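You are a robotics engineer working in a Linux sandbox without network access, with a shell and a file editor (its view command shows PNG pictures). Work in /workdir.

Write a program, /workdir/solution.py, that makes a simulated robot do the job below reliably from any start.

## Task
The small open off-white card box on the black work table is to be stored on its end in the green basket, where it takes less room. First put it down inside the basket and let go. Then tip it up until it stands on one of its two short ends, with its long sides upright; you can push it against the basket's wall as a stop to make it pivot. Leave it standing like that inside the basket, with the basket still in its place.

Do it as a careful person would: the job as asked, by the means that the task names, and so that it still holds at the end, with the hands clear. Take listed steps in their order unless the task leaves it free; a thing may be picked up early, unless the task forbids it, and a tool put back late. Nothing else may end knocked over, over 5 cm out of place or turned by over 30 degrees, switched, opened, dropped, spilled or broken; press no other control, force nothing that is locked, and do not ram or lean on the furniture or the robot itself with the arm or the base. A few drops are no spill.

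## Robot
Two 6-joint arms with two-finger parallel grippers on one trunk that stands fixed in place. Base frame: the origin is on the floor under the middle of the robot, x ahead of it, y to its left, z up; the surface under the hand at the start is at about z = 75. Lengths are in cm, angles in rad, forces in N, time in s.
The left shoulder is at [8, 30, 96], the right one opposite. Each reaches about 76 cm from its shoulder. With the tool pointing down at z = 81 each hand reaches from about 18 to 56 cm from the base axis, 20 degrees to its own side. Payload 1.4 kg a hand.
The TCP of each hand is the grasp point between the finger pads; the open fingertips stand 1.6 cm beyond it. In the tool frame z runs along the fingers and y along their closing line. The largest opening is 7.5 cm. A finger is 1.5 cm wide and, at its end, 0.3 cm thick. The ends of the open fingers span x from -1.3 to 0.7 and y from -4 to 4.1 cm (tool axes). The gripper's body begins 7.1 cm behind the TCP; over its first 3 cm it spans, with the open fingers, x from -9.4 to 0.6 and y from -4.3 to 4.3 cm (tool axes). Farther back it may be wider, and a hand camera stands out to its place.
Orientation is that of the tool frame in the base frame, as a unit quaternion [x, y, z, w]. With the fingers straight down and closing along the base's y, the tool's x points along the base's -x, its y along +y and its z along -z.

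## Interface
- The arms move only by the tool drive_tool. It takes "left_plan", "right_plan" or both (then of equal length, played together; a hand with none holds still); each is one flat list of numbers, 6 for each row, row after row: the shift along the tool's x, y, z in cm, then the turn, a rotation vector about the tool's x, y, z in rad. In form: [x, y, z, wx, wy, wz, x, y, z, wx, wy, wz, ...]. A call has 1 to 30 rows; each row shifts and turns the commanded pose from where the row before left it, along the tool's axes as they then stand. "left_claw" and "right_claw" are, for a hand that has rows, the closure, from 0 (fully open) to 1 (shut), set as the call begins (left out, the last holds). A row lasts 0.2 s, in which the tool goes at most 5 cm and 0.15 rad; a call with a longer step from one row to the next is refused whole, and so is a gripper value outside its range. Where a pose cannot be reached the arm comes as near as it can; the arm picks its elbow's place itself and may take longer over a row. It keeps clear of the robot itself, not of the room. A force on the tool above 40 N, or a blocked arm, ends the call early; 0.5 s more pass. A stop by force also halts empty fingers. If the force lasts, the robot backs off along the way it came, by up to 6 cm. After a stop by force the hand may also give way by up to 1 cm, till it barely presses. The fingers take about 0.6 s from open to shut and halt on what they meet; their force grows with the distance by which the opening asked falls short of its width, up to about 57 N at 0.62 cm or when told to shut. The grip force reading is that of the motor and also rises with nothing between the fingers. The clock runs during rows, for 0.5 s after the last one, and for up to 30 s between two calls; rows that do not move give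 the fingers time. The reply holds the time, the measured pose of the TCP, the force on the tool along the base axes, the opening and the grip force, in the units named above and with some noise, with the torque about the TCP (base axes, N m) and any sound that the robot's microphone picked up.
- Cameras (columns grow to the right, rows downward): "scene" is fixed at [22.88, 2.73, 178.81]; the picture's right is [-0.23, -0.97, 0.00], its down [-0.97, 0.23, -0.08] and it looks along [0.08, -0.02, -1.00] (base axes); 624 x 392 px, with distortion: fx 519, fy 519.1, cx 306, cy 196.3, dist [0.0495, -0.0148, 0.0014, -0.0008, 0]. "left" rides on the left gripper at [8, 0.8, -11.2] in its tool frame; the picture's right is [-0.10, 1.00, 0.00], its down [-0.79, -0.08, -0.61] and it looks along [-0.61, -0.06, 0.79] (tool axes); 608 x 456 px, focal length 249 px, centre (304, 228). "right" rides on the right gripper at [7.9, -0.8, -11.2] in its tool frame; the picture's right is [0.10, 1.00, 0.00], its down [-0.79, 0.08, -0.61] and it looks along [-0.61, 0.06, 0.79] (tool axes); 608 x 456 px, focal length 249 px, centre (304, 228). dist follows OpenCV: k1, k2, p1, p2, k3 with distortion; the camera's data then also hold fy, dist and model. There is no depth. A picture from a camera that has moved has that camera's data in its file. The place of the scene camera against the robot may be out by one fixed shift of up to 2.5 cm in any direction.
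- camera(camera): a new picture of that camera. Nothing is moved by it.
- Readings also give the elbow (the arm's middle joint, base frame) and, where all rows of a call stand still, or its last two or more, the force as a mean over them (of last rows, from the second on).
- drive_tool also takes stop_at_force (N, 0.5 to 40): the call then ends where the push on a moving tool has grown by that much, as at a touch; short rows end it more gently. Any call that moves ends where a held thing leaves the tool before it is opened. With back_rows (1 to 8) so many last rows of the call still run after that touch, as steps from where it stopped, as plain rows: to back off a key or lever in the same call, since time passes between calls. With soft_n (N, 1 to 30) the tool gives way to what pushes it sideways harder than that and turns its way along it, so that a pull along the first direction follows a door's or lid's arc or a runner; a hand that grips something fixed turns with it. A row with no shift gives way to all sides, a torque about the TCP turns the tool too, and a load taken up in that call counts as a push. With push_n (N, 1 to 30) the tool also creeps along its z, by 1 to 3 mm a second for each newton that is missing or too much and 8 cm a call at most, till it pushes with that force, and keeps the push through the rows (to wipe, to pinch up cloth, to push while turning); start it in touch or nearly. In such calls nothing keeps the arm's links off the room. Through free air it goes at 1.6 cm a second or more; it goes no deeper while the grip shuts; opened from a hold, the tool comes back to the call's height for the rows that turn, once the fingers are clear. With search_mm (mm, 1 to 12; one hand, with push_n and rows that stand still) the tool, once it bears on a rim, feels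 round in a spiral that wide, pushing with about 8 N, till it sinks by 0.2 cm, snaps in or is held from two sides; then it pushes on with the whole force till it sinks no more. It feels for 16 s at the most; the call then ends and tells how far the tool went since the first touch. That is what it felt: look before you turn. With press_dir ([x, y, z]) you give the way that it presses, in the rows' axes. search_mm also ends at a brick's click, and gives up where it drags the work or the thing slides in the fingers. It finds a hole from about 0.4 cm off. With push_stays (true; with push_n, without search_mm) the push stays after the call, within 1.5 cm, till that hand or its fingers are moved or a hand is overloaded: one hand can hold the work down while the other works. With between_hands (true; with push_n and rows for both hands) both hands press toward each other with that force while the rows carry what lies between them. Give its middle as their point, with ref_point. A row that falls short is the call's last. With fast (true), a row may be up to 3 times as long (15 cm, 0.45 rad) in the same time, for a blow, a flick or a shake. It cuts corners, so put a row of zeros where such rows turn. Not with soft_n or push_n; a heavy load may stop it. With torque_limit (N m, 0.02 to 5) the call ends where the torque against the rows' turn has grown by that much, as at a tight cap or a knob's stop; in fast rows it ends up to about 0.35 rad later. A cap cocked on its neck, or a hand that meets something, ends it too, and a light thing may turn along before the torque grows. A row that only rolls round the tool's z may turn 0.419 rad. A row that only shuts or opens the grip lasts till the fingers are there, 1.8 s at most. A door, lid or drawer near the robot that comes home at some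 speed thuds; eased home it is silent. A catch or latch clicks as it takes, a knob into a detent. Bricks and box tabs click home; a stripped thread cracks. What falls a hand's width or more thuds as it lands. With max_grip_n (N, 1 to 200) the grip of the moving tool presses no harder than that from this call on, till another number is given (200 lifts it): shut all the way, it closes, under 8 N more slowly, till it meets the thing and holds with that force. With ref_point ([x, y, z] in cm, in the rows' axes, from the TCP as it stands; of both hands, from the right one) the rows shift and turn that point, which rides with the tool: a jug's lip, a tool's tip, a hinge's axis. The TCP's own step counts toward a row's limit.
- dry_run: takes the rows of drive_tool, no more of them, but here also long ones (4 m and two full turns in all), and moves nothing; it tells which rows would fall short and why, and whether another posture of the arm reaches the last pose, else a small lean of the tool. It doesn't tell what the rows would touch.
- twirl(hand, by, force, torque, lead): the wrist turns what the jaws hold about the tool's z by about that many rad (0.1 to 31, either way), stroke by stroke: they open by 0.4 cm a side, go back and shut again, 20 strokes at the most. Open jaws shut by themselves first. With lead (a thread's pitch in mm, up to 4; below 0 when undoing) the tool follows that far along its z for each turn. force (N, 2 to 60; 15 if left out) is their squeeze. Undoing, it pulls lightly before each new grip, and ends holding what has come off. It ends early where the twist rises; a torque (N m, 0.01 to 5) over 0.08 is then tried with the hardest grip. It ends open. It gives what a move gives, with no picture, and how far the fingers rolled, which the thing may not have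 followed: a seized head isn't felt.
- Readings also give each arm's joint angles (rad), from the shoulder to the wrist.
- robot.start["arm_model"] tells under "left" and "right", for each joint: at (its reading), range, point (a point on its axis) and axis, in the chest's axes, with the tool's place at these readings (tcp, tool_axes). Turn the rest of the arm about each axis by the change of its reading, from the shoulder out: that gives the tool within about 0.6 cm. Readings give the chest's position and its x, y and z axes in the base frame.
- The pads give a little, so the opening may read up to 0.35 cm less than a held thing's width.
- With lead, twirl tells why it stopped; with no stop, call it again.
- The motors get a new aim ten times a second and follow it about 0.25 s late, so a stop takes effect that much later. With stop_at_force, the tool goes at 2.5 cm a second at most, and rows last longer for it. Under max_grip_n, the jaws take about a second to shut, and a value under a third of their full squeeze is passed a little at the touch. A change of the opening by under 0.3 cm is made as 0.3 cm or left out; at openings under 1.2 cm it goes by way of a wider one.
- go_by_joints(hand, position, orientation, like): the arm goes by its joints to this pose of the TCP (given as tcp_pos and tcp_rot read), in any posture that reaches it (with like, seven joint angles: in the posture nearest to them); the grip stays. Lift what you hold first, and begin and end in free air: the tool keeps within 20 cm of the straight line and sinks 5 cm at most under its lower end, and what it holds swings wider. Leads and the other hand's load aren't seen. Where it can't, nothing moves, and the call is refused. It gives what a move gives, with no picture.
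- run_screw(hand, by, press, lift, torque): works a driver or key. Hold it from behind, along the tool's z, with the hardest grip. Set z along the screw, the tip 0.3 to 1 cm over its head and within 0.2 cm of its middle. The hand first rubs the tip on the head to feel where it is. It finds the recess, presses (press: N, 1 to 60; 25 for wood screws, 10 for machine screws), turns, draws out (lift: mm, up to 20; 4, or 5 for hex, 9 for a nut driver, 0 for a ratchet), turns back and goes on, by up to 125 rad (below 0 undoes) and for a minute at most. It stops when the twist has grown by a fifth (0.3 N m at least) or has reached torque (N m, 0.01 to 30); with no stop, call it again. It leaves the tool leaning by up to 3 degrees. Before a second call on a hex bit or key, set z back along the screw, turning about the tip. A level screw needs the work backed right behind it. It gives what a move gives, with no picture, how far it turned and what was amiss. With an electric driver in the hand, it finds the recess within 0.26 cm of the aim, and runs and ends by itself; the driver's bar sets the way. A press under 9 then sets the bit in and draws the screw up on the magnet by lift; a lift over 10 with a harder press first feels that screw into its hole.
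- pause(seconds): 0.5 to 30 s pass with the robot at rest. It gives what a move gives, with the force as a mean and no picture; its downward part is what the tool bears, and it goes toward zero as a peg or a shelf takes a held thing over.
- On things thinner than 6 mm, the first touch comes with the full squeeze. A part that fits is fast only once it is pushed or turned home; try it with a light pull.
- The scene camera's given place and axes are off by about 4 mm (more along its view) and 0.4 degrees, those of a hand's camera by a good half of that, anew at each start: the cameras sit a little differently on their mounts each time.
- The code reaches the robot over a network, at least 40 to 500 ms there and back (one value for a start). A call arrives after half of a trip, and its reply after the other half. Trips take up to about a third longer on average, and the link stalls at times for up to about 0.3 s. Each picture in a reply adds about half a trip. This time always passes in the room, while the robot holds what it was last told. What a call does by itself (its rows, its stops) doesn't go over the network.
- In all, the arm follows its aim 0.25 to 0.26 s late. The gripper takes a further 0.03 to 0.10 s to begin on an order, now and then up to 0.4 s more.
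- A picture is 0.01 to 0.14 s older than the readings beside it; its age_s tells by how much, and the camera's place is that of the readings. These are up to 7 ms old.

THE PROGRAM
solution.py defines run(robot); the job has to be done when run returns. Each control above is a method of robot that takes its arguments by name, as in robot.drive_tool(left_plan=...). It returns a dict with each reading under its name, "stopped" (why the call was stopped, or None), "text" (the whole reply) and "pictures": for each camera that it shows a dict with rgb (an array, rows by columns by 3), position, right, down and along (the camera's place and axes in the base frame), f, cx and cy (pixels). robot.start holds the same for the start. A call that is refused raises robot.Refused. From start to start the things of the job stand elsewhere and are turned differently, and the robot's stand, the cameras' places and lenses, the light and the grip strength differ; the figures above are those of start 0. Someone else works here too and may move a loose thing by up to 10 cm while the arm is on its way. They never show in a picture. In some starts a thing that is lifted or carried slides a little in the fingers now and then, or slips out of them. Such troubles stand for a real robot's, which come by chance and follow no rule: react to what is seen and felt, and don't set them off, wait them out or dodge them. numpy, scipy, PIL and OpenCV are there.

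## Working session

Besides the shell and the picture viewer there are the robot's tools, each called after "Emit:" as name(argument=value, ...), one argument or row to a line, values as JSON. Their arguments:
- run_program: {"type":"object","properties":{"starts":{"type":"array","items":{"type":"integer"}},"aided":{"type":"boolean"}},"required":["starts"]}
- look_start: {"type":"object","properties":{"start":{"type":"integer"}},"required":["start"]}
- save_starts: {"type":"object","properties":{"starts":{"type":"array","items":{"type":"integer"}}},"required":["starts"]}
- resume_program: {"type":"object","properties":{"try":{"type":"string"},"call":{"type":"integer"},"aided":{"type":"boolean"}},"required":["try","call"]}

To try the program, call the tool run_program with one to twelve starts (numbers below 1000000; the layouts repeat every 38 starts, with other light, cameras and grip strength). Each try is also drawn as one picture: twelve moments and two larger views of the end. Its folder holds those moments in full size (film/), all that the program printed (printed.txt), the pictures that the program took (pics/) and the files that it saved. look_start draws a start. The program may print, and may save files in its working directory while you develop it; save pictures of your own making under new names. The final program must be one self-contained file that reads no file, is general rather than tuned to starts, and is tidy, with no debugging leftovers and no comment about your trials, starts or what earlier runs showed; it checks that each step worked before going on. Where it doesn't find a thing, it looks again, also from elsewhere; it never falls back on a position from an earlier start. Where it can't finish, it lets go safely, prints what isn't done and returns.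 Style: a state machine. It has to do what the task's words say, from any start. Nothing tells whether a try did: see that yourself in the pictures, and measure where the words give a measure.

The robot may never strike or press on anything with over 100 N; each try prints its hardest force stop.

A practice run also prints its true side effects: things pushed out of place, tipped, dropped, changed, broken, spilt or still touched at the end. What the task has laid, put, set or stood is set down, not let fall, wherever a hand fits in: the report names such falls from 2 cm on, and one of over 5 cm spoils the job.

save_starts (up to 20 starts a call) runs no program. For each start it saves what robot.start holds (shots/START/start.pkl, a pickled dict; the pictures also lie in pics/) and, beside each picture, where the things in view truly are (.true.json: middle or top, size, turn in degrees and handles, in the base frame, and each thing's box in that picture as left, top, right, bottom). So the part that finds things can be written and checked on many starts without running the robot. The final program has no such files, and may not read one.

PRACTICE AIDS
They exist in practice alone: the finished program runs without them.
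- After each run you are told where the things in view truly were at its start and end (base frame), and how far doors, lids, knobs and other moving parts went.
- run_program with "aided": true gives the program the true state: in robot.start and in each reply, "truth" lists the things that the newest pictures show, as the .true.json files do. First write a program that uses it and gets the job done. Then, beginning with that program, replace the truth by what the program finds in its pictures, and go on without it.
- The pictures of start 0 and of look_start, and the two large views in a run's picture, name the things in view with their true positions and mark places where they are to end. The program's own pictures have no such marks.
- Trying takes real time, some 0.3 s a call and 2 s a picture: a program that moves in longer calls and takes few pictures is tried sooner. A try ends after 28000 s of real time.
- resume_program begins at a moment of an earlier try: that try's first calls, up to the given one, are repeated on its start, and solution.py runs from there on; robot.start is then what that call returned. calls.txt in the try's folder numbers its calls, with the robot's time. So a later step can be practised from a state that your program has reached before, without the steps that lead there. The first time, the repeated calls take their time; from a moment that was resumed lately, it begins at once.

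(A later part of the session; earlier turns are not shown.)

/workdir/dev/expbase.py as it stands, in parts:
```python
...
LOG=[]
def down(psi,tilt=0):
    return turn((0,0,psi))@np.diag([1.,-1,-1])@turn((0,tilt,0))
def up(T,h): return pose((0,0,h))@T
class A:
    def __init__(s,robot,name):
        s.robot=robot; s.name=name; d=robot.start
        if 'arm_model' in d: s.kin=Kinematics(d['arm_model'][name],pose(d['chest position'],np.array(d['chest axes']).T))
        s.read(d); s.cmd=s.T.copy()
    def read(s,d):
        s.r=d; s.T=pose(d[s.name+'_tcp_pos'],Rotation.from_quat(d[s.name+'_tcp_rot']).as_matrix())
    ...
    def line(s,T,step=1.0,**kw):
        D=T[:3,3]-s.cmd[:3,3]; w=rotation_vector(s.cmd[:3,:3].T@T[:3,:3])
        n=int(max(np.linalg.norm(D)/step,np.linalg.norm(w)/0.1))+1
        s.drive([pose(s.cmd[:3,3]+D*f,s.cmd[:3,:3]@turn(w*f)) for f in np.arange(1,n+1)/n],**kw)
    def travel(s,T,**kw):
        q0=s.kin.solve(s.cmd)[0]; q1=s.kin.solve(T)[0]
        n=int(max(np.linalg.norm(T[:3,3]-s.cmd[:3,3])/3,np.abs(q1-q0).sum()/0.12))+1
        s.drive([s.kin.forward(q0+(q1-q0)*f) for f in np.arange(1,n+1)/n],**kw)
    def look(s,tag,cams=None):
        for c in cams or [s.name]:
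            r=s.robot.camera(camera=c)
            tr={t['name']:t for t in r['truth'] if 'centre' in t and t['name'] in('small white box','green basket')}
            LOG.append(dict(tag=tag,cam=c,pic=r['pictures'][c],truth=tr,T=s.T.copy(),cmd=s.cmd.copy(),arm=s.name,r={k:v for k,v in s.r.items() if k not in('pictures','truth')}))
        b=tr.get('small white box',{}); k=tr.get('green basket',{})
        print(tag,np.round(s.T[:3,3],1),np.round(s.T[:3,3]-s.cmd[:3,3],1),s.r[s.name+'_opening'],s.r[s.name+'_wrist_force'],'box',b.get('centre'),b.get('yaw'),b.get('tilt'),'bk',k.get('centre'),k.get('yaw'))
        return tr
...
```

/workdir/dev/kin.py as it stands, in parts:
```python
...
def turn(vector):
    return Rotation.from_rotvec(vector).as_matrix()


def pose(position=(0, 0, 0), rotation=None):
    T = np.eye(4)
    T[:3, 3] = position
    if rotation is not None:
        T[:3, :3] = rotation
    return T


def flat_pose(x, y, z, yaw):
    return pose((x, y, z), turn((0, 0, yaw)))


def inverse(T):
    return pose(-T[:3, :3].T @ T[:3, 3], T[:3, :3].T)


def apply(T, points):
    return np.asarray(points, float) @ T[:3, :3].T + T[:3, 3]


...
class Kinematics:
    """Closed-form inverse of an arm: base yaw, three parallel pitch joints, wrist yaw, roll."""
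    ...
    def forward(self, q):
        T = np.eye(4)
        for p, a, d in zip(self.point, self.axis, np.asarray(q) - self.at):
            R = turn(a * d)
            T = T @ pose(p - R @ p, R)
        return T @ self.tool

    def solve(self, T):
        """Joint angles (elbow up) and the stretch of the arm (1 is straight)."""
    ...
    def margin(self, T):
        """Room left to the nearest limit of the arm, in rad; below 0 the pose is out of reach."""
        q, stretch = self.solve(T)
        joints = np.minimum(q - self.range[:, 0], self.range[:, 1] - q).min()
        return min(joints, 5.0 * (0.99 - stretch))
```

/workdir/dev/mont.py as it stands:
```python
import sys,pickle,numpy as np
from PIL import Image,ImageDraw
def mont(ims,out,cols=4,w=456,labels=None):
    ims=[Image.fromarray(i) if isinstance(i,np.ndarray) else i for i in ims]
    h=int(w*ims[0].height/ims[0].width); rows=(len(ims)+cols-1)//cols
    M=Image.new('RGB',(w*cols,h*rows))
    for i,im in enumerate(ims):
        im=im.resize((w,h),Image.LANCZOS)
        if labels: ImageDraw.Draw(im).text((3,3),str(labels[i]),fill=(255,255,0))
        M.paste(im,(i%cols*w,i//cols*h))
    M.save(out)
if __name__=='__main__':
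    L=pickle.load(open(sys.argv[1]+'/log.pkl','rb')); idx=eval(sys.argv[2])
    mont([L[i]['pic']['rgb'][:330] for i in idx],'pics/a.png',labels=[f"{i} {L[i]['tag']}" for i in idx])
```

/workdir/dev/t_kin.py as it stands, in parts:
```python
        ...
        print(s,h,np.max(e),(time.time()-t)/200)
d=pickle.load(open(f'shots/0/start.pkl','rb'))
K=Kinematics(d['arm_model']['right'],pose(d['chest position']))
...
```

Emit:
resume_program(
  try="005_start0",
  call=26,
  aided=true,
)

```text
start 0: the program ran to its end; ended at 50 s after 14 calls; force stops 0; side effects: none; picture: runs/007_start0/film.png
truly, at the start (base frame, cm): small white box middle [33.5, -1.9, 76.7], turned 22.0 degrees; green basket top [39.4, -26.3, 75.4], turned 168.0 degrees; green basket middle [39.4, -26.3, 78.0], turned 168.0 degrees; cord lock button middle [55.9, -32.1, 75.4], slid to -0.0 (shut 0.0, open 0.4); finished cord lock middle [56.4, -32.6, 75.4], turned -134.0 degrees; cord lock button middle [57.3, -36.2, 75.4], slid to -0.0 (shut 0.0, open 0.4); finished cord lock middle [57.8, -35.8, 75.4], turned -51.0 degrees; finished cord lock middle [59.6, -33.4, 75.4], turned 119.0 degrees; cord lock button middle [60.2, -33.1, 75.4], slid to -0.0 (shut 0.0, open 0.4); bench scale tare button middle [58.4, -18.5, 76.9], slid to -0.0 (shut 0.0, open 0.2); finished cord lock middle [60.9, -36.8, 75.4], turned 81.0 degrees; cord lock button middle [61.5, -36.9, 75.4], slid to -0.0 (shut 0.0, open 0.4)
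truly, at the end (base frame, cm): small white box middle [37.3, -37.3, 77.1], turned -10.0 degrees; green basket top [38.7, -29.1, 75.4], turned 170.0 degrees; green basket middle [38.7, -29.1, 78.0], turned 170.0 degrees; cord lock button middle [55.9, -32.1, 75.4], slid to -0.0 (shut 0.0, open 0.4); finished cord lock middle [56.4, -32.6, 75.4], turned -134.0 degrees; cord lock button middle [57.3, -36.2, 75.4], slid to -0.0 (shut 0.0, open 0.4); finished cord lock middle [57.8, -35.8, 75.4], turned -51.0 degrees; finished cord lock middle [59.6, -33.4, 75.4], turned 119.0 degrees; cord lock button middle [60.2, -33.1, 75.4], slid to -0.0 (shut 0.0, open 0.4); finished cord lock middle [60.9, -36.8, 75.4], turned 81.0 degrees; cord lock button middle [61.5, -36.9, 75.4], slid to -0.0 (shut 0.0, open 0.4); cord lock button middle [62.8, -34.4, 75.4], slid to -0.0 (shut 0.0, open 0.4); bench scale tare button middle [58.4, -18.5, 76.9], slid to -0.0 (shut 0.0, open 0.2); finished cord lock middle [63.5, -34.4, 75.4], turned -86.0 degrees; spring stock bag middle [62.2, -44.5, 76.1]; finished cord lock middle [64.6, -37.1, 75.4], turned 70.0 degrees
truly, parts that move: cord lock button slides from 0 (shut) to 4 (open) mm: -0 at the start, -0 to -0 on the way, -0 at the end; bench scale tare button slides from 0 (shut) to 2 (open) mm: -0 at the start, -0 to -0 on the way, -0 at the end
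wall tip u 8.6 z 0.6 box u 4.4 z 1.7 x 0.3 -9.0 0 bk 0.2 h 0.7 l 4.2
1 tip u 8.5 z 1.1 box u 4.2 z 1.8 x -0.0 -11.0 1 bk 0.4 h 1.0 l 4.3
2 tip u 8.3 z 1.5 box u 4.0 z 2.0 x 0.0 -12.0 3 bk 0.6 h 1.1 l 4.3
3 tip u 8.3 z 2.1 box u 4.0 z 2.0 x -0.1 -12.0 3 bk 1.0 h 1.6 l 4.3
4 tip u 8.4 z 2.5 box u 4.1 z 1.9 x -0.1 -11.0 2 bk 1.6 h 2.2 l 4.2
5 tip u 8.0 z 3.0 box u 3.8 z 2.4 x -0.1 -11.0 9 bk 1.6 h 1.7 l 4.3
6 tip u 7.9 z 3.5 box u 3.8 z 2.5 x -0.1 -11.0 11 bk 1.9 h 2.0 l 4.2
7 tip u 7.8 z 3.9 box u 3.8 z 2.5 x -0.2 -11.0 11 bk 2.2 h 2.4 l 4.2
8 tip u 7.6 z 4.4 box u 3.7 z 2.5 x -0.2 -11.0 11 bk 2.5 h 2.8 l 4.2
9 tip u 7.5 z 4.9 box u 3.7 z 2.5 x -0.2 -10.0 11 bk 2.8 h 3.4 l 4.2
10 tip u 7.2 z 5.2 box u 4.2 z 1.7 x -0.2 -10.0 0 bk 2.9 h 5.3 l 3.0
11 tip u 6.7 z 5.8 box u 4.2 z 1.7 x -0.2 -10.0 0 bk 2.9 h 5.9 l 2.6
12 tip u 6.4 z 6.4 box u 4.2 z 1.7 x -0.2 -10.0 0 bk 2.9 h 6.5 l 2.2
```

```bash
cd /workdir; cat > dev/exp3base.py <<'E'
class X:
    def __init__(s,robot):
        s.a=a=A(robot,'right')
        a.read(robot.pause(seconds=0.5)) 
        s.E=E=flat_pose(39.4,-26.3,75,np.radians(168))
        a.cmd=up(E@flat_pose(0,6,0.4,np.pi)@pose((0,-4.1,2.8),down(np.pi)),9)
        s.g=5.0
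    def tip(s,u,z,g=None,lean=0):
        g=s.g if g is None else g
        return s.E@pose((0,12.5-u,z+0.4),turn((lean,0,0))@down(0))@pose((0,-g/2,-1.6))
    def st(s,tag):
        a=s.a
        tr={t['name']:t for t in a.r['truth'] if 'centre' in t}
        b,k=tr['small white box'],tr['green basket']
        f=lambda p: apply(inverse(s.E),p)
        t=f(apply(a.T,(0,a.r['right_opening']/2,1.6))); c=f(b['centre']); th=np.radians(b['tilt']); sh=f(k['centre'])[1]
        du,dz=c[1]-t[1],t[2]-c[2]
        print(tag,'tip u %.1f z %.1f'%(12.5-t[1]+sh,t[2]-.4),'box u %.1f z %.1f x %.1f'%(12.5-c[1]+sh,c[2]-.4,c[0]),b['yaw'],b['tilt'],'bk %.1f'%sh,'h %.1f l %.1f'%(1.75-du*np.sin(th)+dz*np.cos(th),du*np.cos(th)+dz*np.sin(th)),'g',a.r['right_opening'])
E
cat > dev/exp3.py <<'E'
def run(robot):
    x=X(robot); a=x.a
    a.line(x.tip(11.8,8),claw=1-5/7.5); x.st('above')
    a.line(x.tip(11.8,1.2)); x.st('low'); a.look('low')
    a.line(x.tip(8.5,1.4),step=0.5); x.st('wall'); a.look('wall')
    for i in range(1,13):
        a.line(x.tip(8.5-0.3*i,1.4+0.5*i),step=0.4); x.st(i)
        if i%4==0: a.look(str(i))
    pickle.dump(LOG,open('log.pkl','wb'))
E
cat dev/kin.py dev/expbase.py dev/exp3base.py dev/exp3.py > solution.py
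```

```text
(no output)
```

Emit:
resume_program(
  try="005_start0",
  call=21,
  aided=true,
)

```text
start 0: the program ran to its end; ended at 48 s after 21 calls; force stops 0; side effects: none; picture: runs/008_start0/film.png
truly, at the start (base frame, cm): small white box middle [33.5, -1.9, 76.7], turned 22.0 degrees; green basket top [39.4, -26.3, 75.4], turned 168.0 degrees; green basket middle [39.4, -26.3, 78.0], turned 168.0 degrees; cord lock button middle [55.9, -32.1, 75.4], slid to -0.0 (shut 0.0, open 0.4); finished cord lock middle [56.4, -32.6, 75.4], turned -134.0 degrees; cord lock button middle [57.3, -36.2, 75.4], slid to -0.0 (shut 0.0, open 0.4); finished cord lock middle [57.8, -35.8, 75.4], turned -51.0 degrees; finished cord lock middle [59.6, -33.4, 75.4], turned 119.0 degrees; cord lock button middle [60.2, -33.1, 75.4], slid to -0.0 (shut 0.0, open 0.4); bench scale tare button middle [58.4, -18.5, 76.9], slid to -0.0 (shut 0.0, open 0.2); finished cord lock middle [60.9, -36.8, 75.4], turned 81.0 degrees; cord lock button middle [61.5, -36.9, 75.4], slid to -0.0 (shut 0.0, open 0.4)
truly, at the end (base frame, cm): small white box middle [36.8, -35.8, 77.1], turned -12.0 degrees; green basket top [38.7, -27.7, 75.4], turned 168.0 degrees; green basket middle [38.7, -27.7, 78.0], turned 168.0 degrees; cord lock button middle [55.9, -32.1, 75.4], slid to -0.0 (shut 0.0, open 0.4); finished cord lock middle [56.4, -32.6, 75.4], turned -134.0 degrees; cord lock button middle [57.3, -36.2, 75.4], slid to -0.0 (shut 0.0, open 0.4); finished cord lock middle [57.8, -35.8, 75.4], turned -51.0 degrees; finished cord lock middle [59.6, -33.4, 75.4], turned 119.0 degrees; cord lock button middle [60.2, -33.1, 75.4], slid to -0.0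 (shut 0.0, open 0.4); finished cord lock middle [60.9, -36.8, 75.4], turned 81.0 degrees; cord lock button middle [61.5, -36.9, 75.4], slid to -0.0 (shut 0.0, open 0.4); cord lock button middle [62.8, -34.4, 75.4], slid to -0.0 (shut 0.0, open 0.4); spring stock bag middle [62.2, -44.5, 76.1]; finished cord lock middle [63.5, -34.4, 75.4], turned -86.0 degrees; bench scale tare button middle [58.4, -18.5, 76.9], slid to -0.0 (shut 0.0, open 0.2); finished cord lock middle [64.6, -37.1, 75.4], turned 70.0 degrees
truly, parts that move: cord lock button slides from 0 (shut) to 4 (open) mm: -0 at the start, -0 to -0 on the way, -0 at the end; bench scale tare button slides from 0 (shut) to 2 (open) mm: -0 at the start, -0 to -0 on the way, -0 at the end
above tip u 11.5 z 8.2 box u 6.3 z 1.7 x 0.3 -9.0 0 bk 0.0 h 8.3 l 5.2 g 4.96
low tip u 11.6 z 1.7 box u 6.3 z 1.7 x 0.3 -9.0 0 bk 0.0 h 1.7 l 5.3 g 4.96
low [ 39.  -29.6  78.7] [ 0.3 -0.2  0.5] 4.96 [-1.7, -0.7, 2.2] box [37.8, -32.3, 77.1] -9.0 0 bk [39.4, -26.3, 78.0] 168.0
wall tip u 8.5 z 1.2 box u 4.3 z 1.7 x 0.3 -9.0 0 bk 0.0 h 1.3 l 4.3 g 4.96
wall [ 38.1 -32.6  78.2] [ 0.   0.1 -0.2] 4.96 [3.6, 0.1, -0.3] box [37.4, -34.3, 77.1] -9.0 0 bk [39.4, -26.3, 78.0] 168.0
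1 tip u 8.4 z 1.5 box u 4.2 z 1.8 x 0.2 -10.0 1 bk 0.2 h 1.4 l 4.2 g 4.96
2 tip u 8.4 z 2.0 box u 4.2 z 2.0 x 0.3 -10.0 4 bk 0.4 h 1.4 l 4.2 g 4.96
3 tip u 8.3 z 2.4 box u 4.2 z 2.2 x 0.4 -9.0 6 bk 0.6 h 1.5 l 4.2 g 4.96
4 tip u 8.2 z 2.9 box u 4.1 z 2.4 x 0.5 -9.0 9 bk 0.9 h 1.5 l 4.2 g 4.96
4 [ 37.5 -33.7  79.9] [-0.3  0.2 -0.5] 4.96 [1.1, 0.0, -2.6] box [37.0, -35.3, 77.8] -9.0 9 bk [39.0, -27.1, 78.0] 168.0
5 tip u 8.0 z 3.3 box u 3.8 z 2.5 x 0.6 -10.0 11 bk 1.0 h 1.8 l 4.2 g 4.96
6 tip u 7.9 z 3.9 box u 3.9 z 2.5 x 0.6 -11.0 10 bk 1.2 h 2.4 l 4.2 g 4.96
7 tip u 7.7 z 4.4 box u 3.7 z 2.5 x 0.6 -12.0 11 bk 1.3 h 2.8 l 4.2 g 4.96
8 tip u 7.7 z 4.8 box u 3.8 z 2.6 x 0.6 -12.0 12 bk 1.5 h 3.1 l 4.3 g 4.96
8 [ 37.3 -34.9  81.8] [-0.2  0.1 -0.6] 4.96 [-0.9, 1.0, -3.1] box [36.7, -36.2, 78.0] -12.0 12 bk [38.7, -27.7, 78.0] 168.0
9 tip u 7.3 z 5.3 box u 4.2 z 1.7 x 0.6 -12.0 0 bk 1.5 h 5.4 l 3.2 g 4.96
10 tip u 7.0 z 5.7 box u 4.2 z 1.7 x 0.6 -12.0 0 bk 1.5 h 5.8 l 2.9 g 4.96
11 tip u 6.8 z 6.3 box u 4.2 z 1.7 x 0.6 -12.0 0 bk 1.5 h 6.3 l 2.6 g 4.96
12 tip u 6.4 z 6.8 box u 4.2 z 1.7 x 0.6 -12.0 0 bk 1.5 h 6.8 l 2.2 g 4.96
12 [ 37.  -36.1  83.8] [-0.3  0.1 -0.6] 4.96 [0.1, 1.1, -3.4] box [36.8, -35.8, 77.1] -12.0 0 bk [38.7, -27.7, 78.0] 168.0
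```

```bash
cd /workdir; python3 - <<'E'
import pickle
d=pickle.load(open('shots/0/start.pkl','rb'))
open('dev/model0.py','w').write('MODEL0='+repr(d['arm_model'])+'\n')
E
sed -i "s/^        if 'arm_model' in d: s.kin=Kinematics(d\['arm_model'\]\[name\]/        s.kin=Kinematics(d.get('arm_model',MODEL0)[name]/; s/s.name=name; d=robot.start/s.name=name; d=robot.start if 't' in robot.start else robot.pause(seconds=0.5)/" dev/expbase.py
cat > dev/exp3.py <<'E'
def hold(robot,x):
    l=A(robot,'left')
    p=apply(x.E,(0.5,-8.5,0.4)); psi=np.arctan2(30-p[1],6-p[0])
    H=pose(p,down(psi,np.radians(-28)))@pose((0,0,-1.6))
    print('margin',l.kin.margin(H),l.kin.margin(up(H,9)),H[:3,2])
    l.travel(up(H,9),claw=1,max_grip_n=10); l.look('hold above',['scene','left'])
    for h in (1,0.5,0,-0.5,-1.0):
        l.line(up(H,h)); print(h,np.round(l.T[:3,3]-H[:3,3],2),l.r['left_wrist_force'])
    l.look('hold',['scene','left'])
def run(robot):
    x=X(robot); a=x.a
    hold(robot,x)
    a.line(x.tip(11.8,8),claw=1-5/7.5); x.st('above')
    a.line(x.tip(11.8,1.2)); x.st('low'); a.look('low')
    a.line(x.tip(8.3,1.4),step=0.5); x.st('wall'); a.look('wall')
    for i,th in enumerate(np.radians(np.arange(6,91,6))):
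        h=1.3; au=max(0,3.5*np.sin(th)-0.68*np.cos(th)); L=8.5-0.5
        a.line(x.tip(au+L*np.cos(th)-h*np.sin(th),L*np.sin(th)+h*np.cos(th)+0.4*np.cos(th)),step=0.4); x.st(round(np.degrees(th)))
        if i%2==0: a.look(str(i))
    pickle.dump(LOG,open('log.pkl','wb'))
E
cat dev/kin.py dev/model0.py dev/expbase.py dev/exp3base.py dev/exp3.py > solution.py; grep -n "Kinematics(\|robot.start" dev/expbase.py
```

```text
8:        s.robot=robot; s.name=name; d=robot.start if 't' in robot.start else robot.pause(seconds=0.5)
9:        s.kin=Kinematics(d.get('arm_model',MODEL0)[name],pose(d['chest position'],np.array(d['chest axes']).T))
```

Emit:
resume_program(
  try="005_start0",
  call=21,
  aided=true,
)

```text
start 0: the program ran to its end; ended at 65 s after 39 calls; force stops 0; side effects: green basket is still touched; picture: runs/009_start0/film.png
truly, at the start (base frame, cm): small white box middle [33.5, -1.9, 76.7], turned 22.0 degrees; green basket top [39.4, -26.3, 75.4], turned 168.0 degrees; green basket middle [39.4, -26.3, 78.0], turned 168.0 degrees; cord lock button middle [55.9, -32.1, 75.4], slid to -0.0 (shut 0.0, open 0.4); finished cord lock middle [56.4, -32.6, 75.4], turned -134.0 degrees; cord lock button middle [57.3, -36.2, 75.4], slid to -0.0 (shut 0.0, open 0.4); finished cord lock middle [57.8, -35.8, 75.4], turned -51.0 degrees; finished cord lock middle [59.6, -33.4, 75.4], turned 119.0 degrees; cord lock button middle [60.2, -33.1, 75.4], slid to -0.0 (shut 0.0, open 0.4); bench scale tare button middle [58.4, -18.5, 76.9], slid to -0.0 (shut 0.0, open 0.2); finished cord lock middle [60.9, -36.8, 75.4], turned 81.0 degrees; cord lock button middle [61.5, -36.9, 75.4], slid to -0.0 (shut 0.0, open 0.4)
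truly, at the end (base frame, cm): small white box middle [37.6, -34.7, 77.1], turned -12.0 degrees; green basket top [39.6, -26.6, 75.4], turned 167.0 degrees; green basket middle [39.6, -26.6, 78.0], turned 167.0 degrees; bench scale tare button middle [58.4, -18.5, 76.9], slid to -0.0 (shut 0.0, open 0.2); cord lock button middle [55.9, -32.1, 75.4], slid to -0.0 (shut 0.0, open 0.4); finished cord lock middle [56.4, -32.6, 75.4], turned -134.0 degrees; cord lock button middle [57.3, -36.2, 75.4], slid to -0.0 (shut 0.0, open 0.4); finished cord lock middle [57.8, -35.8, 75.4], turned -51.0 degrees; finished cord lock middle [59.6, -33.4, 75.4], turned 119.0 degrees; cord lock button middle [60.2, -33.1, 75.4], slid to -0.0 (shut 0.0, open 0.4); bench scale middle [67.0, -13.0, 75.9], turned -90.0 degrees; parts scoop middle [64.8, -26.2, 77.1], turned -180.0 degrees; finished cord lock middle [60.9, -36.8, 75.4], turned 81.0 degrees; cord lock button middle [61.5, -36.9, 75.4], slid to -0.0 (shut 0.0, open 0.4); spring stock bag middle [62.2, -44.5, 76.1]; cord lock button middle [62.8, -34.4, 75.4], slid to -0.0 (shut 0.0, open 0.4)
truly, parts that move: cord lock button slides from 0 (shut) to 4 (open) mm: -0 at the start, -0 to -0 on the way, -0 at the end; bench scale tare button slides from 0 (shut) to 2 (open) mm: -0 at the start, -0 to -0 on the way, -0 at the end
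w tip u 11.8 z 1.6 box u 6.3 z 1.7 x 0.1 -9.0 0 bk 0.2 h 1.6 l 5.5 g 4.96
low [ 39.  -29.6  78.6] [ 0.3 -0.2  0.4] 4.96 [-0.1, 0.4, 1.9] box [38.0, -32.5, 77.1] -9.0 0 bk [39.5, -26.5, 78.0] 167.0
wall tip u 8.5 z 1.3 box u 4.4 z 1.7 x 0.1 -9.0 0 bk 0.2 h 1.3 l 4.2 g 4.96
wall [ 38.  -32.8  78.2] [ 0.   0.1 -0.1] 4.96 [2.6, 0.0, -0.7] box [37.6, -34.4, 77.1] -9.0 0 bk [39.6, -26.5, 78.0] 167.0
6 tip u 8.3 z 2.2 box u 4.1 z 2.2 x 0.0 -9.0 6 bk 0.2 h 1.3 l 4.2 g 4.96
0 [ 38.  -33.   79.2] [ 0.1  0.3 -0.4] 4.96 [3.7, 0.8, -3.0] box [37.6, -34.7, 77.6] -9.0 6 bk [39.6, -26.5, 78.0] 167.0
12 tip u 8.1 z 2.9 box u 3.9 z 2.5 x 0.1 -8.0 11 bk 0.2 h 1.4 l 4.1 g 4.96
18 tip u 8.0 z 3.5 box u 3.9 z 2.5 x 0.3 -9.0 11 bk 0.2 h 2.0 l 4.2 g 4.96
2 [ 37.6 -33.3  80.5] [-0.3  0.2 -0.6] 4.96 [0.4, 1.2, -2.9] box [37.3, -34.8, 77.9] -9.0 11 bk [39.6, -26.5, 78.0] 167.0
24 tip u 8.0 z 4.2 box u 4.0 z 2.4 x 0.3 -9.0 8 bk 0.2 h 3.0 l 4.2 g 4.96
30 tip u 7.8 z 4.9 box u 4.2 z 1.7 x 0.0 -12.0 0 bk 0.2 h 5.0 l 3.6 g 4.96
4 [ 37.5 -33.4  81.9] [-0.3  0.3 -0.6] 4.96 [0.9, 1.0, -2.5] box [37.6, -34.6, 77.1] -12.0 0 bk [39.6, -26.5, 78.0] 167.0
36 tip u 7.6 z 5.5 box u 4.3 z 1.7 x 0.0 -12.0 0 bk 0.3 h 5.6 l 3.4 g 4.96
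42 tip u 7.4 z 6.0 box u 4.3 z 1.7 x 0.0 -12.0 0 bk 0.3 h 6.0 l 3.2 g 4.96
6 [ 37.5 -33.9  83. ] [-0.2  0.3 -0.7] 4.96 [0.2, 0.3, -1.4] box [37.6, -34.6, 77.1] -12.0 0 bk [39.6, -26.6, 78.0] 167.0
48 tip u 7.0 z 6.5 box u 4.3 z 1.7 x 0.0 -12.0 0 bk 0.3 h 6.6 l 2.7 g 4.96
54 tip u 6.5 z 6.9 box u 4.3 z 1.7 x 0.0 -12.0 0 bk 0.3 h 7.0 l 2.3 g 4.96
8 [ 37.3 -34.8  83.9] [-0.3  0.2 -0.6] 4.96 [0.5, 0.2, -2.1] box [37.6, -34.6, 77.1] -12.0 0 bk [39.6, -26.6, 78.0] 167.0
60 tip u 5.9 z 7.2 box u 4.3 z 1.7 x 0.0 -12.0 0 bk 0.3 h 7.2 l 1.7 g 4.96
66 tip u 5.4 z 7.4 box u 4.3 z 1.7 x 0.0 -12.0 0 bk 0.3 h 7.5 l 1.1 g 4.96
10 [ 37.1 -35.9  84.4] [-0.3  0.2 -0.6] 4.96 [0.0, 0.1, -1.5] box [37.6, -34.6, 77.1] -12.0 0 bk [39.6, -26.6, 78.0] 167.0
72 tip u 4.7 z 7.6 box u 4.3 z 1.7 x 0.0 -12.0 0 bk 0.3 h 7.7 l 0.4 g 4.96
78 tip u 4.1 z 7.7 box u 4.3 z 1.7 x 0.0 -12.0 0 bk 0.3 h 7.7 l -0.2 g 4.96
12 [ 36.9 -37.2  84.6] [-0.2  0.2 -0.5] 4.96 [2.6, 0.3, -1.5] box [37.6, -34.6, 77.1] -12.0 0 bk [39.6, -26.6, 78.0] 167.0
84 tip u 3.3 z 7.6 box u 4.2 z 1.7 x 0.0 -12.0 0 bk 0.3 h 7.7 l -0.9 g 4.96
90 tip u 2.5 z 7.6 box u 4.2 z 1.7 x 0.0 -12.0 0 bk 0.3 h 7.7 l -1.6 g 4.96
14 [ 36.5 -38.7  84.6] [-0.2  0.2 -0.4] 4.96 [2.5, 0.5, -1.4] box [37.6, -34.7, 77.1] -12.0 0 bk [39.6, -26.6, 78.0] 167.0
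```

```bash
cd /workdir; head -12 runs/009_start0/printed.txt | cut -c1-150; cat runs/009_start0/calls.txt | sed -n '30,42p'; python3 dev/mont.py runs/009_start0 "[0,1,2,3,4,5,7,8]"
```

```text
margin 0.19108858562546238 0.04107422478999645 [ 0.27537653 -0.38022534 -0.88294759]
hold above [ 40.3 -17.3  86.4] [ 0.1 -0.   0.6] 0.0 [1.7, -2.8, 0.3] box [37.8, -32.3, 77.1] -9.0 0 bk [39.4, -26.3, 78.0] 168.0
1 [ 0.21 -0.27  2.07] [0.0, 0.5, 1.4]
0.5 [ 0.14 -0.29  1.35] [-3.8, 5.2, 2.3]
0 [ 0.27 -0.31  1.11] [-1.3, 0.5, 3.2]
-0.5 [ 0.31 -0.36  1.06] [-2.6, 4.4, 4.3]
-1.0 [ 0.4  -0.53  1.08] [2.0, -3.2, 3.9]
hold [ 40.6 -17.8  77.9] [ 0.4 -0.5  2.1] 0.0 [2.0, -3.2, 3.9] box [37.9, -32.4, 77.1] -9.0 0 bk [39.5, -26.5, 78.0] 167.0
above tip u 11.7 z 8.3 box u 6.4 z 1.7 x 0.2 -9.0 0 bk 0.2 h 8.3 l 5.3 g 4.96
low tip u 11.8 z 1.6 box u 6.3 z 1.7 x 0.1 -9.0 0 bk 0.2 h 1.6 l 5.5 g 4.96
low [ 39.  -29.6  78.6] [ 0.3 -0.2  0.4] 4.96 [-0.1, 0.4, 1.9] box [38.0, -32.5, 77.1] -9.0 0 bk [39.5, -26.5, 78.0] 167.0
wall tip u 8.5 z 1.3 box u 4.4 z 1.7 x 0.1 -9.0 0 bk 0.2 h 1.3 l 4.2 g 4.96
30 41.6 s drive_tool
31 41.7 s camera
32 41.9 s camera
33 44.1 s drive_tool
34 46.1 s drive_tool
35 46.2 s camera
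36 48.4 s drive_tool
37 48.5 s camera
38 49.9 s drive_tool
39 50.0 s camera
40 51.3 s drive_tool
41 52.2 s drive_tool
42 52.3 s camera
```

View /workdir/pics/a.png

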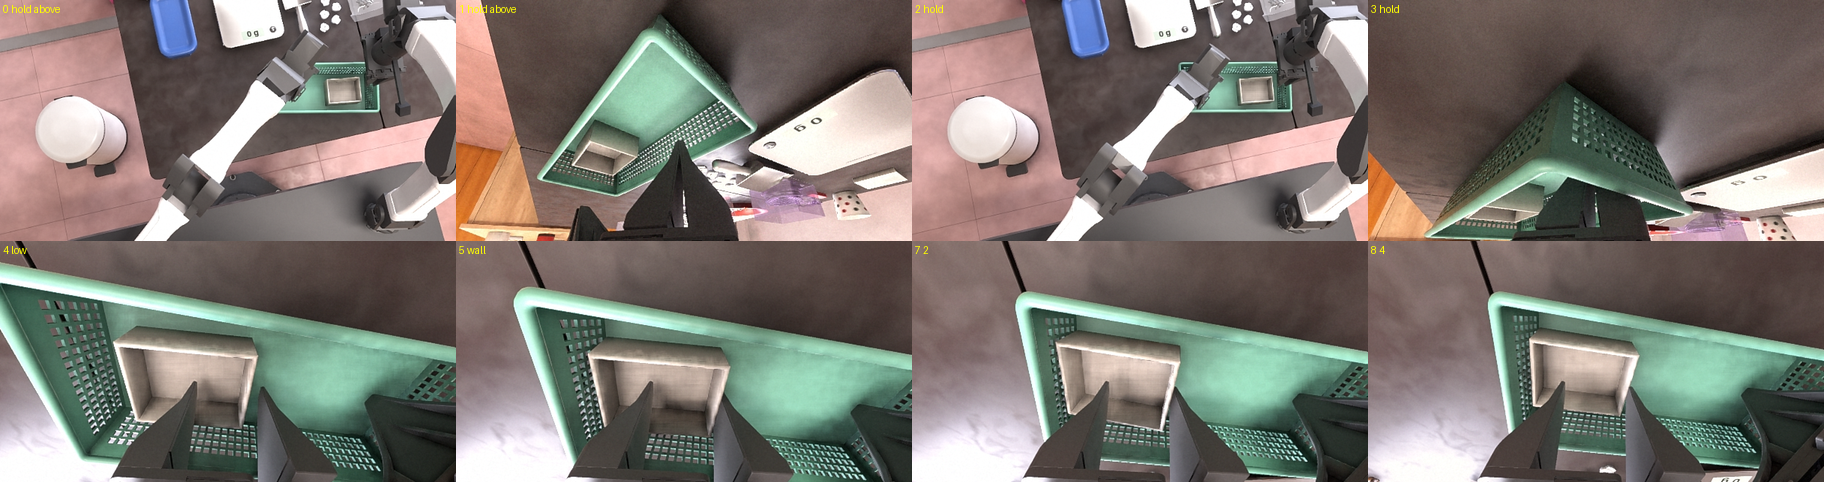

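```bash
cd /workdir; cat > dev/exp3.py <<'E'
def run(robot):
    x=X(robot); a=x.a
    a.cmd=x.tip(11.8,1.2)
    a.line(x.tip(7.3,1.4),step=0.5); x.st('wall'); print(a.r['right_wrist_force'])
    for i,th in enumerate(np.radians(np.arange(6,91,6))):
        h=1.3; au=max(0,3.5*np.sin(th)-0.68*np.cos(th)); L=8.5-1.3
        a.line(x.tip(au+L*np.cos(th)-h*np.sin(th),(L+0.5)*np.sin(th)+h*np.cos(th)+0.4*np.cos(th)),step=0.4); x.st(str(round(np.degrees(th)))+str(a.r['right_wrist_force']))
E
cat dev/kin.py dev/model0.py dev/expbase.py dev/exp3base.py dev/exp3.py > solution.py
```

```text
(no output)
```

Emit:
resume_program(
  try="009_start0",
  call=34,
  aided=true,
)

```text
start 0: the program ran to its end; ended at 65 s after 17 calls; force stops 0; side effects: small box is still touched; green basket is still touched; picture: runs/010_start0/film.png
truly, at the start (base frame, cm): small white box middle [33.5, -1.9, 76.7], turned 22.0 degrees; green basket top [39.4, -26.3, 75.4], turned 168.0 degrees; green basket middle [39.4, -26.3, 78.0], turned 168.0 degrees; cord lock button middle [55.9, -32.1, 75.4], slid to -0.0 (shut 0.0, open 0.4); finished cord lock middle [56.4, -32.6, 75.4], turned -134.0 degrees; cord lock button middle [57.3, -36.2, 75.4], slid to -0.0 (shut 0.0, open 0.4); finished cord lock middle [57.8, -35.8, 75.4], turned -51.0 degrees; finished cord lock middle [59.6, -33.4, 75.4], turned 119.0 degrees; cord lock button middle [60.2, -33.1, 75.4], slid to -0.0 (shut 0.0, open 0.4); bench scale tare button middle [58.4, -18.5, 76.9], slid to -0.0 (shut 0.0, open 0.2); finished cord lock middle [60.9, -36.8, 75.4], turned 81.0 degrees; cord lock button middle [61.5, -36.9, 75.4], slid to -0.0 (shut 0.0, open 0.4)
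truly, at the end (base frame, cm): small white box middle [36.6, -36.2, 79.8], turned -15.0 degrees; green basket top [38.9, -27.3, 75.4], turned 165.0 degrees; green basket middle [38.9, -27.3, 78.0], turned 165.0 degrees; bench scale tare button middle [58.4, -18.5, 76.9], slid to -0.0 (shut 0.0, open 0.2); cord lock button middle [55.9, -32.1, 75.4], slid to -0.0 (shut 0.0, open 0.4); finished cord lock middle [56.4, -32.6, 75.4], turned -134.0 degrees; cord lock button middle [57.3, -36.2, 75.4], slid to -0.0 (shut 0.0, open 0.4); finished cord lock middle [57.8, -35.8, 75.4], turned -51.0 degrees; finished cord lock middle [59.6, -33.4, 75.4], turned 119.0 degrees; cord lock button middle [60.2, -33.1, 75.4], slid to -0.0 (shut 0.0, open 0.4); finished cord lock middle [60.9, -36.8, 75.4], turned 81.0 degrees; parts scoop middle [64.8, -26.2, 77.1], turned -180.0 degrees; bench scale middle [67.0, -13.0, 75.9], turned -90.0 degrees; cord lock button middle [61.5, -36.9, 75.4], slid to -0.0 (shut 0.0, open 0.4); cord lock button middle [62.8, -34.4, 75.4], slid to -0.0 (shut 0.0, open 0.4); spring stock bag middle [62.2, -44.5, 76.1]
truly, parts that move: cord lock button slides from 0 (shut) to 4 (open) mm: -0 at the start, -0 to -0 on the way, -0 at the end; bench scale tare button slides from 0 (shut) to 2 (open) mm: -0 at the start, -0 to -0 on the way, -0 at the end
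wall tip u 8.4 z 1.2 box u 4.2 z 1.8 x 0.2 -13.0 0 bk 0.4 h 1.2 l 4.2 g 4.96
[5.3, 1.7, -0.1]
6[3.0, 1.1, -2.1] tip u 8.1 z 2.2 box u 3.9 z 2.2 x 0.3 -14.0 7 bk 0.4 h 1.3 l 4.2 g 4.96
12[2.3, 1.6, -2.5] tip u 7.9 z 2.9 box u 3.7 z 2.5 x 0.4 -14.0 11 bk 0.4 h 1.3 l 4.1 g 4.96
18[2.3, 2.2, -2.6] tip u 7.9 z 3.5 box u 3.7 z 2.8 x 0.7 -15.0 15 bk 0.5 h 1.3 l 4.2 g 4.96
24[0.7, 1.7, -1.9] tip u 7.9 z 4.1 box u 3.8 z 3.2 x 0.7 -15.0 20 bk 0.5 h 1.3 l 4.1 g 4.96
30[-2.7, 2.8, -1.0] tip u 7.8 z 4.8 box u 3.8 z 3.5 x 0.7 -15.0 25 bk 0.5 h 1.3 l 4.1 g 4.96
36[0.1, 1.5, -1.9] tip u 7.6 z 5.4 box u 3.8 z 3.8 x 0.7 -15.0 29 bk 0.5 h 1.3 l 4.1 g 4.99
42[1.7, 2.4, -1.5] tip u 7.5 z 5.9 box u 3.7 z 4.1 x 0.7 -15.0 32 bk 0.5 h 1.3 l 4.2 g 4.96
48[1.5, 2.6, -1.4] tip u 7.4 z 6.4 box u 3.7 z 4.3 x 0.7 -15.0 35 bk 0.6 h 1.4 l 4.2 g 4.99
54[0.5, 2.8, -0.4] tip u 7.2 z 6.8 box u 3.7 z 4.6 x 0.7 -15.0 38 bk 0.6 h 1.4 l 4.1 g 4.99
60[0.3, 2.3, -1.1] tip u 7.0 z 7.2 box u 3.6 z 4.8 x 0.7 -15.0 41 bk 0.8 h 1.3 l 4.1 g 4.99
66[0.5, 3.1, -1.2] tip u 6.8 z 7.5 box u 3.5 z 4.9 x 0.7 -15.0 43 bk 0.9 h 1.4 l 4.1 g 4.99
72[0.1, 2.7, -0.2] tip u 6.0 z 7.7 box u 3.6 z 4.3 x 0.8 -15.0 48 bk 1.0 h 2.2 l 4.1 g 4.99
78[1.8, 3.3, 1.2] tip u 5.7 z 7.9 box u 3.5 z 4.4 x 0.7 -15.0 51 bk 1.0 h 2.2 l 4.1 g 4.99
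84[0.5, 3.3, 0.8] tip u 5.5 z 7.9 box u 3.5 z 4.4 x 0.7 -15.0 52 bk 1.0 h 2.4 l 4.0 g 4.99
90[0.9, 3.9, 2.7] tip u 5.3 z 8.0 box u 3.3 z 4.4 x 0.7 -15.0 53 bk 1.1 h 2.4 l 4.0 g 4.99
```

```bash
cd /workdir; cat > dev/t_k.py <<'E'
import sys; sys.path.insert(0,'dev')
from kin import *
from model0 import MODEL0
import pickle
def jac(K,q):
    T=np.eye(4); cols=[]; tcp=K.forward(q)[:3,3]
    for p,a,d in zip(K.point,K.axis,q-K.at):
        aa=T[:3,:3]@a; pp=apply(T,p); cols.append(np.r_[np.cross(aa,tcp-pp)/100,aa])
        R=turn(a*d); T=T@pose(p-R@p,R)
    return np.array(cols).T
X=[];Y=[]
for run in ('005','008','009'):
  for l in pickle.load(open(f'runs/{run}_start0/log.pkl','rb')):
    h=l['arm']; K=Kinematics(MODEL0[h],pose((0.02,0.01,96.01)))
    q=K.solve(l['T'])[0]; qc=K.solve(l['cmd'])[0]
    tau=jac(K,q).T@np.r_[l['r'][h+'_wrist_force'],l['r'][h+'_wrist_torque']]
    X.append(q-qc);Y.append(tau)
    if h=='left': print(np.round(q-qc,3),np.round(tau,2))
X=np.array(X);Y=np.array(Y)
for j in range(6):
    p=np.polyfit(X[:,j],Y[:,j],1); print(j,np.round(p,2),'corr %.2f'%np.corrcoef(X[:,j],Y[:,j])[0,1],'dq range',np.round(np.percentile(X[:,j],[5,25,75,95]),3),'tau',np.round(np.percentile(Y[:,j],[5,25,75,95]),2))
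E
python3 dev/t_k.py
```

```text
[ 0.     0.    -0.022  0.016  0.003  0.001] [ 0.09 -0.4  -0.71 -0.7  -0.    0.07]
[ 0.     0.    -0.022  0.016  0.003  0.001] [ 0.09 -0.4  -0.71 -0.7  -0.    0.07]
[ 0.    -0.024 -0.028  0.026  0.002  0.002] [ 0.12 -2.65 -2.09 -0.93 -0.02  0.03]
[ 0.    -0.024 -0.028  0.026  0.002  0.002] [ 0.12 -2.65 -2.09 -0.93 -0.02  0.03]
0 [19.83  0.11] corr 0.27 dq range [-0.004  0.     0.003  0.005] tau [-0.19  0.    0.29  0.48]
1 [50.25 -0.29] corr 0.73 dq range [-0.012 -0.001  0.013  0.017] tau [-0.82 -0.37  0.52  1.02]
2 [59.53 -0.2 ] corr 0.72 dq range [-0.022 -0.008  0.007  0.012] tau [-1.75 -0.97  0.3   0.86]
3 [-10.58  -0.34] corr -0.18 dq range [-0.01  -0.006  0.006  0.016] tau [-1.21 -0.76  0.01  0.24]
4 [ 5.79 -0.1 ] corr 0.31 dq range [-0.009 -0.002  0.003  0.011] tau [-0.27 -0.18 -0.01  0.06]
5 [2.13 0.01] corr 0.14 dq range [-0.005  0.002  0.008  0.01 ] tau [-0.11 -0.03  0.07  0.12]
```

```bash
cd /workdir; cat > dev/exp3.py <<'E'
def run(robot):
    x=X(robot); a=x.a
    a.cmd=x.tip(11.8,1.2)
    a.line(x.tip(7.3,1.2),step=0.5); x.st('wall')
    for p in [(6.9,3.5),(6.6,5.3),(6.0,6.8),(5.5,7.4),(5.0,7.9),(4.3,8.2),(3.6,8.4),(2.8,8.4),(2.0,8.3),(1.2,8.1),(0.3,7.9)]:
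        a.line(x.tip(*p),step=0.4); x.st(str(p)+str(a.r['right_wrist_force']))
    a.look('top')
    a.line(x.tip(0.8,11),step=0.5); x.st('off'); a.look('off',['scene','right'])
    a.line(x.tip(3,14),step=1); x.st('off'); a.look('off',['scene','right'])
    pickle.dump(LOG,open('log.pkl','wb'))
E
cat dev/kin.py dev/model0.py dev/expbase.py dev/exp3base.py dev/exp3.py > solution.py
```

```text
(no output)
```

Emit:
resume_program(
  try="009_start0",
  call=34,
  aided=true,
)

```text
start 0: the program ran to its end; ended at 68 s after 20 calls; force stops 0; side effects: green basket is still touched; picture: runs/011_start0/film.png
truly, at the start (base frame, cm): small white box middle [33.5, -1.9, 76.7], turned 22.0 degrees; green basket top [39.4, -26.3, 75.4], turned 168.0 degrees; green basket middle [39.4, -26.3, 78.0], turned 168.0 degrees; cord lock button middle [55.9, -32.1, 75.4], slid to -0.0 (shut 0.0, open 0.4); finished cord lock middle [56.4, -32.6, 75.4], turned -134.0 degrees; cord lock button middle [57.3, -36.2, 75.4], slid to -0.0 (shut 0.0, open 0.4); finished cord lock middle [57.8, -35.8, 75.4], turned -51.0 degrees; finished cord lock middle [59.6, -33.4, 75.4], turned 119.0 degrees; cord lock button middle [60.2, -33.1, 75.4], slid to -0.0 (shut 0.0, open 0.4); bench scale tare button middle [58.4, -18.5, 76.9], slid to -0.0 (shut 0.0, open 0.2); finished cord lock middle [60.9, -36.8, 75.4], turned 81.0 degrees; cord lock button middle [61.5, -36.9, 75.4], slid to -0.0 (shut 0.0, open 0.4)
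truly, at the end (base frame, cm): small white box middle [36.3, -37.5, 79.6], turned -15.0 degrees; green basket top [39.0, -27.0, 75.4], turned 165.0 degrees; green basket middle [39.0, -27.0, 78.0], turned 165.0 degrees; bench scale tare button middle [58.4, -18.5, 76.9], slid to -0.0 (shut 0.0, open 0.2); cord lock button middle [55.9, -32.1, 75.4], slid to -0.0 (shut 0.0, open 0.4); finished cord lock middle [56.4, -32.6, 75.4], turned -134.0 degrees; finished cord lock middle [59.6, -33.4, 75.4], turned 119.0 degrees; cord lock button middle [60.2, -33.1, 75.4], slid to -0.0 (shut 0.0, open 0.4); cord lock button middle [57.3, -36.2, 75.4], slid to -0.0 (shut 0.0, open 0.4); finished cord lock middle [57.8, -35.8, 75.4], turned -51.0 degrees; parts scoop middle [64.8, -26.2, 77.1], turned -180.0 degrees; bench scale middle [67.0, -13.0, 75.9], turned -90.0 degrees; cord lock button middle [62.8, -34.4, 75.4], slid to -0.0 (shut 0.0, open 0.4); finished cord lock middle [60.9, -36.8, 75.4], turned 81.0 degrees; finished cord lock middle [63.5, -34.4, 75.4], turned -86.0 degrees; cord lock button middle [61.5, -36.9, 75.4], slid to -0.0 (shut 0.0, open 0.4)
truly, parts that move: cord lock button slides from 0 (shut) to 4 (open) mm: -0 at the start, -0 to -0 on the way, -0 at the end; bench scale tare button slides from 0 (shut) to 2 (open) mm: -0 at the start, -0 to -0 on the way, -0 at the end
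wall tip u 8.4 z 1.2 box u 4.3 z 1.7 x 0.1 -11.0 0 bk 0.4 h 1.2 l 4.1 g 4.96
(6.9, 3.5)[0.6, 1.2, -2.6] tip u 7.9 z 3.1 box u 3.8 z 2.7 x 0.7 -15.0 13 bk 0.6 h 1.2 l 4.1 g 4.96
(6.6, 5.3)[0.9, 1.5, -2.4] tip u 7.8 z 4.9 box u 3.8 z 3.6 x 0.7 -15.0 25 bk 0.6 h 1.2 l 4.1 g 4.99
(6.0, 6.8)[1.0, 3.0, -1.8] tip u 7.3 z 6.4 box u 3.7 z 4.4 x 0.8 -15.0 35 bk 0.6 h 1.3 l 4.1 g 4.99
(5.5, 7.4)[0.7, 2.8, -0.6] tip u 7.1 z 7.0 box u 3.6 z 4.7 x 0.7 -15.0 39 bk 0.7 h 1.3 l 4.1 g 4.99
(5.0, 7.9)[1.0, 2.8, -0.5] tip u 6.8 z 7.6 box u 3.5 z 5.1 x 0.7 -15.0 44 bk 0.7 h 1.3 l 4.1 g 4.99
(4.3, 8.2)[-3.1, 2.6, -0.8] tip u 5.7 z 7.9 box u 3.5 z 4.4 x 0.8 -15.0 52 bk 0.8 h 2.2 l 4.1 g 4.96
(3.6, 8.4)[1.0, 3.2, -0.9] tip u 5.4 z 8.1 box u 3.4 z 4.5 x 0.8 -15.0 55 bk 0.8 h 2.1 l 4.1 g 4.99
(2.8, 8.4)[0.6, 2.1, -1.3] tip u 4.6 z 8.4 box u 3.1 z 4.6 x 0.8 -15.0 62 bk 0.8 h 2.2 l 4.1 g 4.99
(2.0, 8.3)[-0.2, 2.7, 1.9] tip u 3.9 z 8.5 box u 2.9 z 4.6 x 0.8 -15.0 69 bk 0.8 h 2.2 l 4.0 g 4.99
(1.2, 8.1)[-0.6, 2.1, 2.5] tip u 3.1 z 8.6 box u 2.5 z 4.5 x 0.8 -15.0 75 bk 0.8 h 2.2 l 4.1 g 4.99
(0.3, 7.9)[2.3, -0.6, 2.6] tip u 1.2 z 8.4 box u 1.7 z 4.2 x 0.7 -15.0 90 bk 0.8 h 2.2 l 4.2 g 4.96
top [ 36.1 -40.4  85.4] [-0.3  0.2  0.5] 4.96 [2.3, -0.6, 2.6] box [36.3, -37.5, 79.6] -15.0 90 bk [39.0, -27.0, 78.0] 165.0
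off tip u 1.5 z 10.4 box u 1.7 z 4.2 x 0.7 -15.0 90 bk 0.8 h 1.9 l 6.2 g 4.96
off [ 36.2 -40.2  87.4] [-0.3  0.  -0.6] 4.96 [-1.3, -1.2, -2.9] box [36.3, -37.5, 79.6] -15.0 90 bk [39.0, -27.0, 78.0] 165.0
off tip u 3.8 z 13.4 box u 1.7 z 4.2 x 0.7 -15.0 90 bk 0.8 h -0.3 l 9.2 g 4.96
off [ 36.8 -38.   90.4] [-0.1  0.  -0.6] 4.96 [-2.6, 0.8, -2.6] box [36.3, -37.5, 79.6] -15.0 90 bk [39.0, -27.0, 78.0] 165.0
```

```bash
cd /workdir; python3 dev/mont.py runs/011_start0 "[0,2,4,3]"; cp dev/exp3.py dev/exp3_ok.py
```

```text
(no output)
```

View /workdir/pics/a.png

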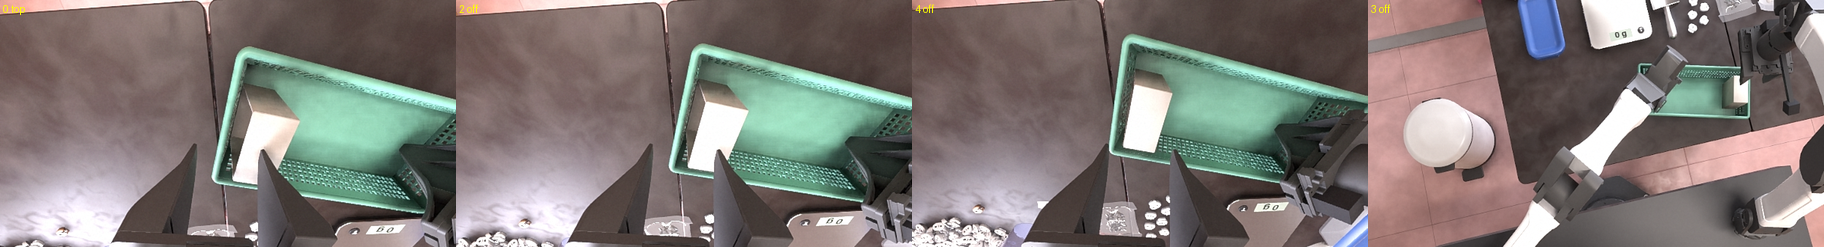

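```bash
cd /workdir; python3 - <<'E'
import sys; sys.path.insert(0,'dev')
from kin import *
import pickle,json,cv2
from mont import mont
from PIL import Image
def truth(s):
    T={}
    for c in ('scene','left','right'):
        for t in json.load(open(f'shots/{s}/pics/000_{c}.true.json'))['things']:
            if 'centre' in t and t['name'] in('small white box','green basket'): T[t['name']]=t
    return T
ims=[];lab=[];off=[]
for s in range(38):
    p=pickle.load(open(f'shots/{s}/start.pkl','rb'))['pictures']['scene']
    for t in json.load(open(f'shots/{s}/pics/000_scene.true.json'))['things']:
        if t['name']=='small white box':
            b=t['box']; c=((b[0]+b[2])//2,(b[1]+b[3])//2)
            ims.append(Image.fromarray(p['rgb']).crop((c[0]-45,c[1]-45,c[0]+45,c[1]+45))); lab.append(s)
mont(ims,'pics/a.png',cols=10,w=180,labels=lab)
L=pickle.load(open('runs/009_start0/log.pkl','rb')); L2=pickle.load(open('runs/005_start0/log.pkl','rb'))
mont([L[3]['pic']['rgb'][100:330,100:500],L2[2]['pic']['rgb'][80:310,0:400]],'pics/b.png',cols=2,w=900)
E
```

```text
(no output)
```

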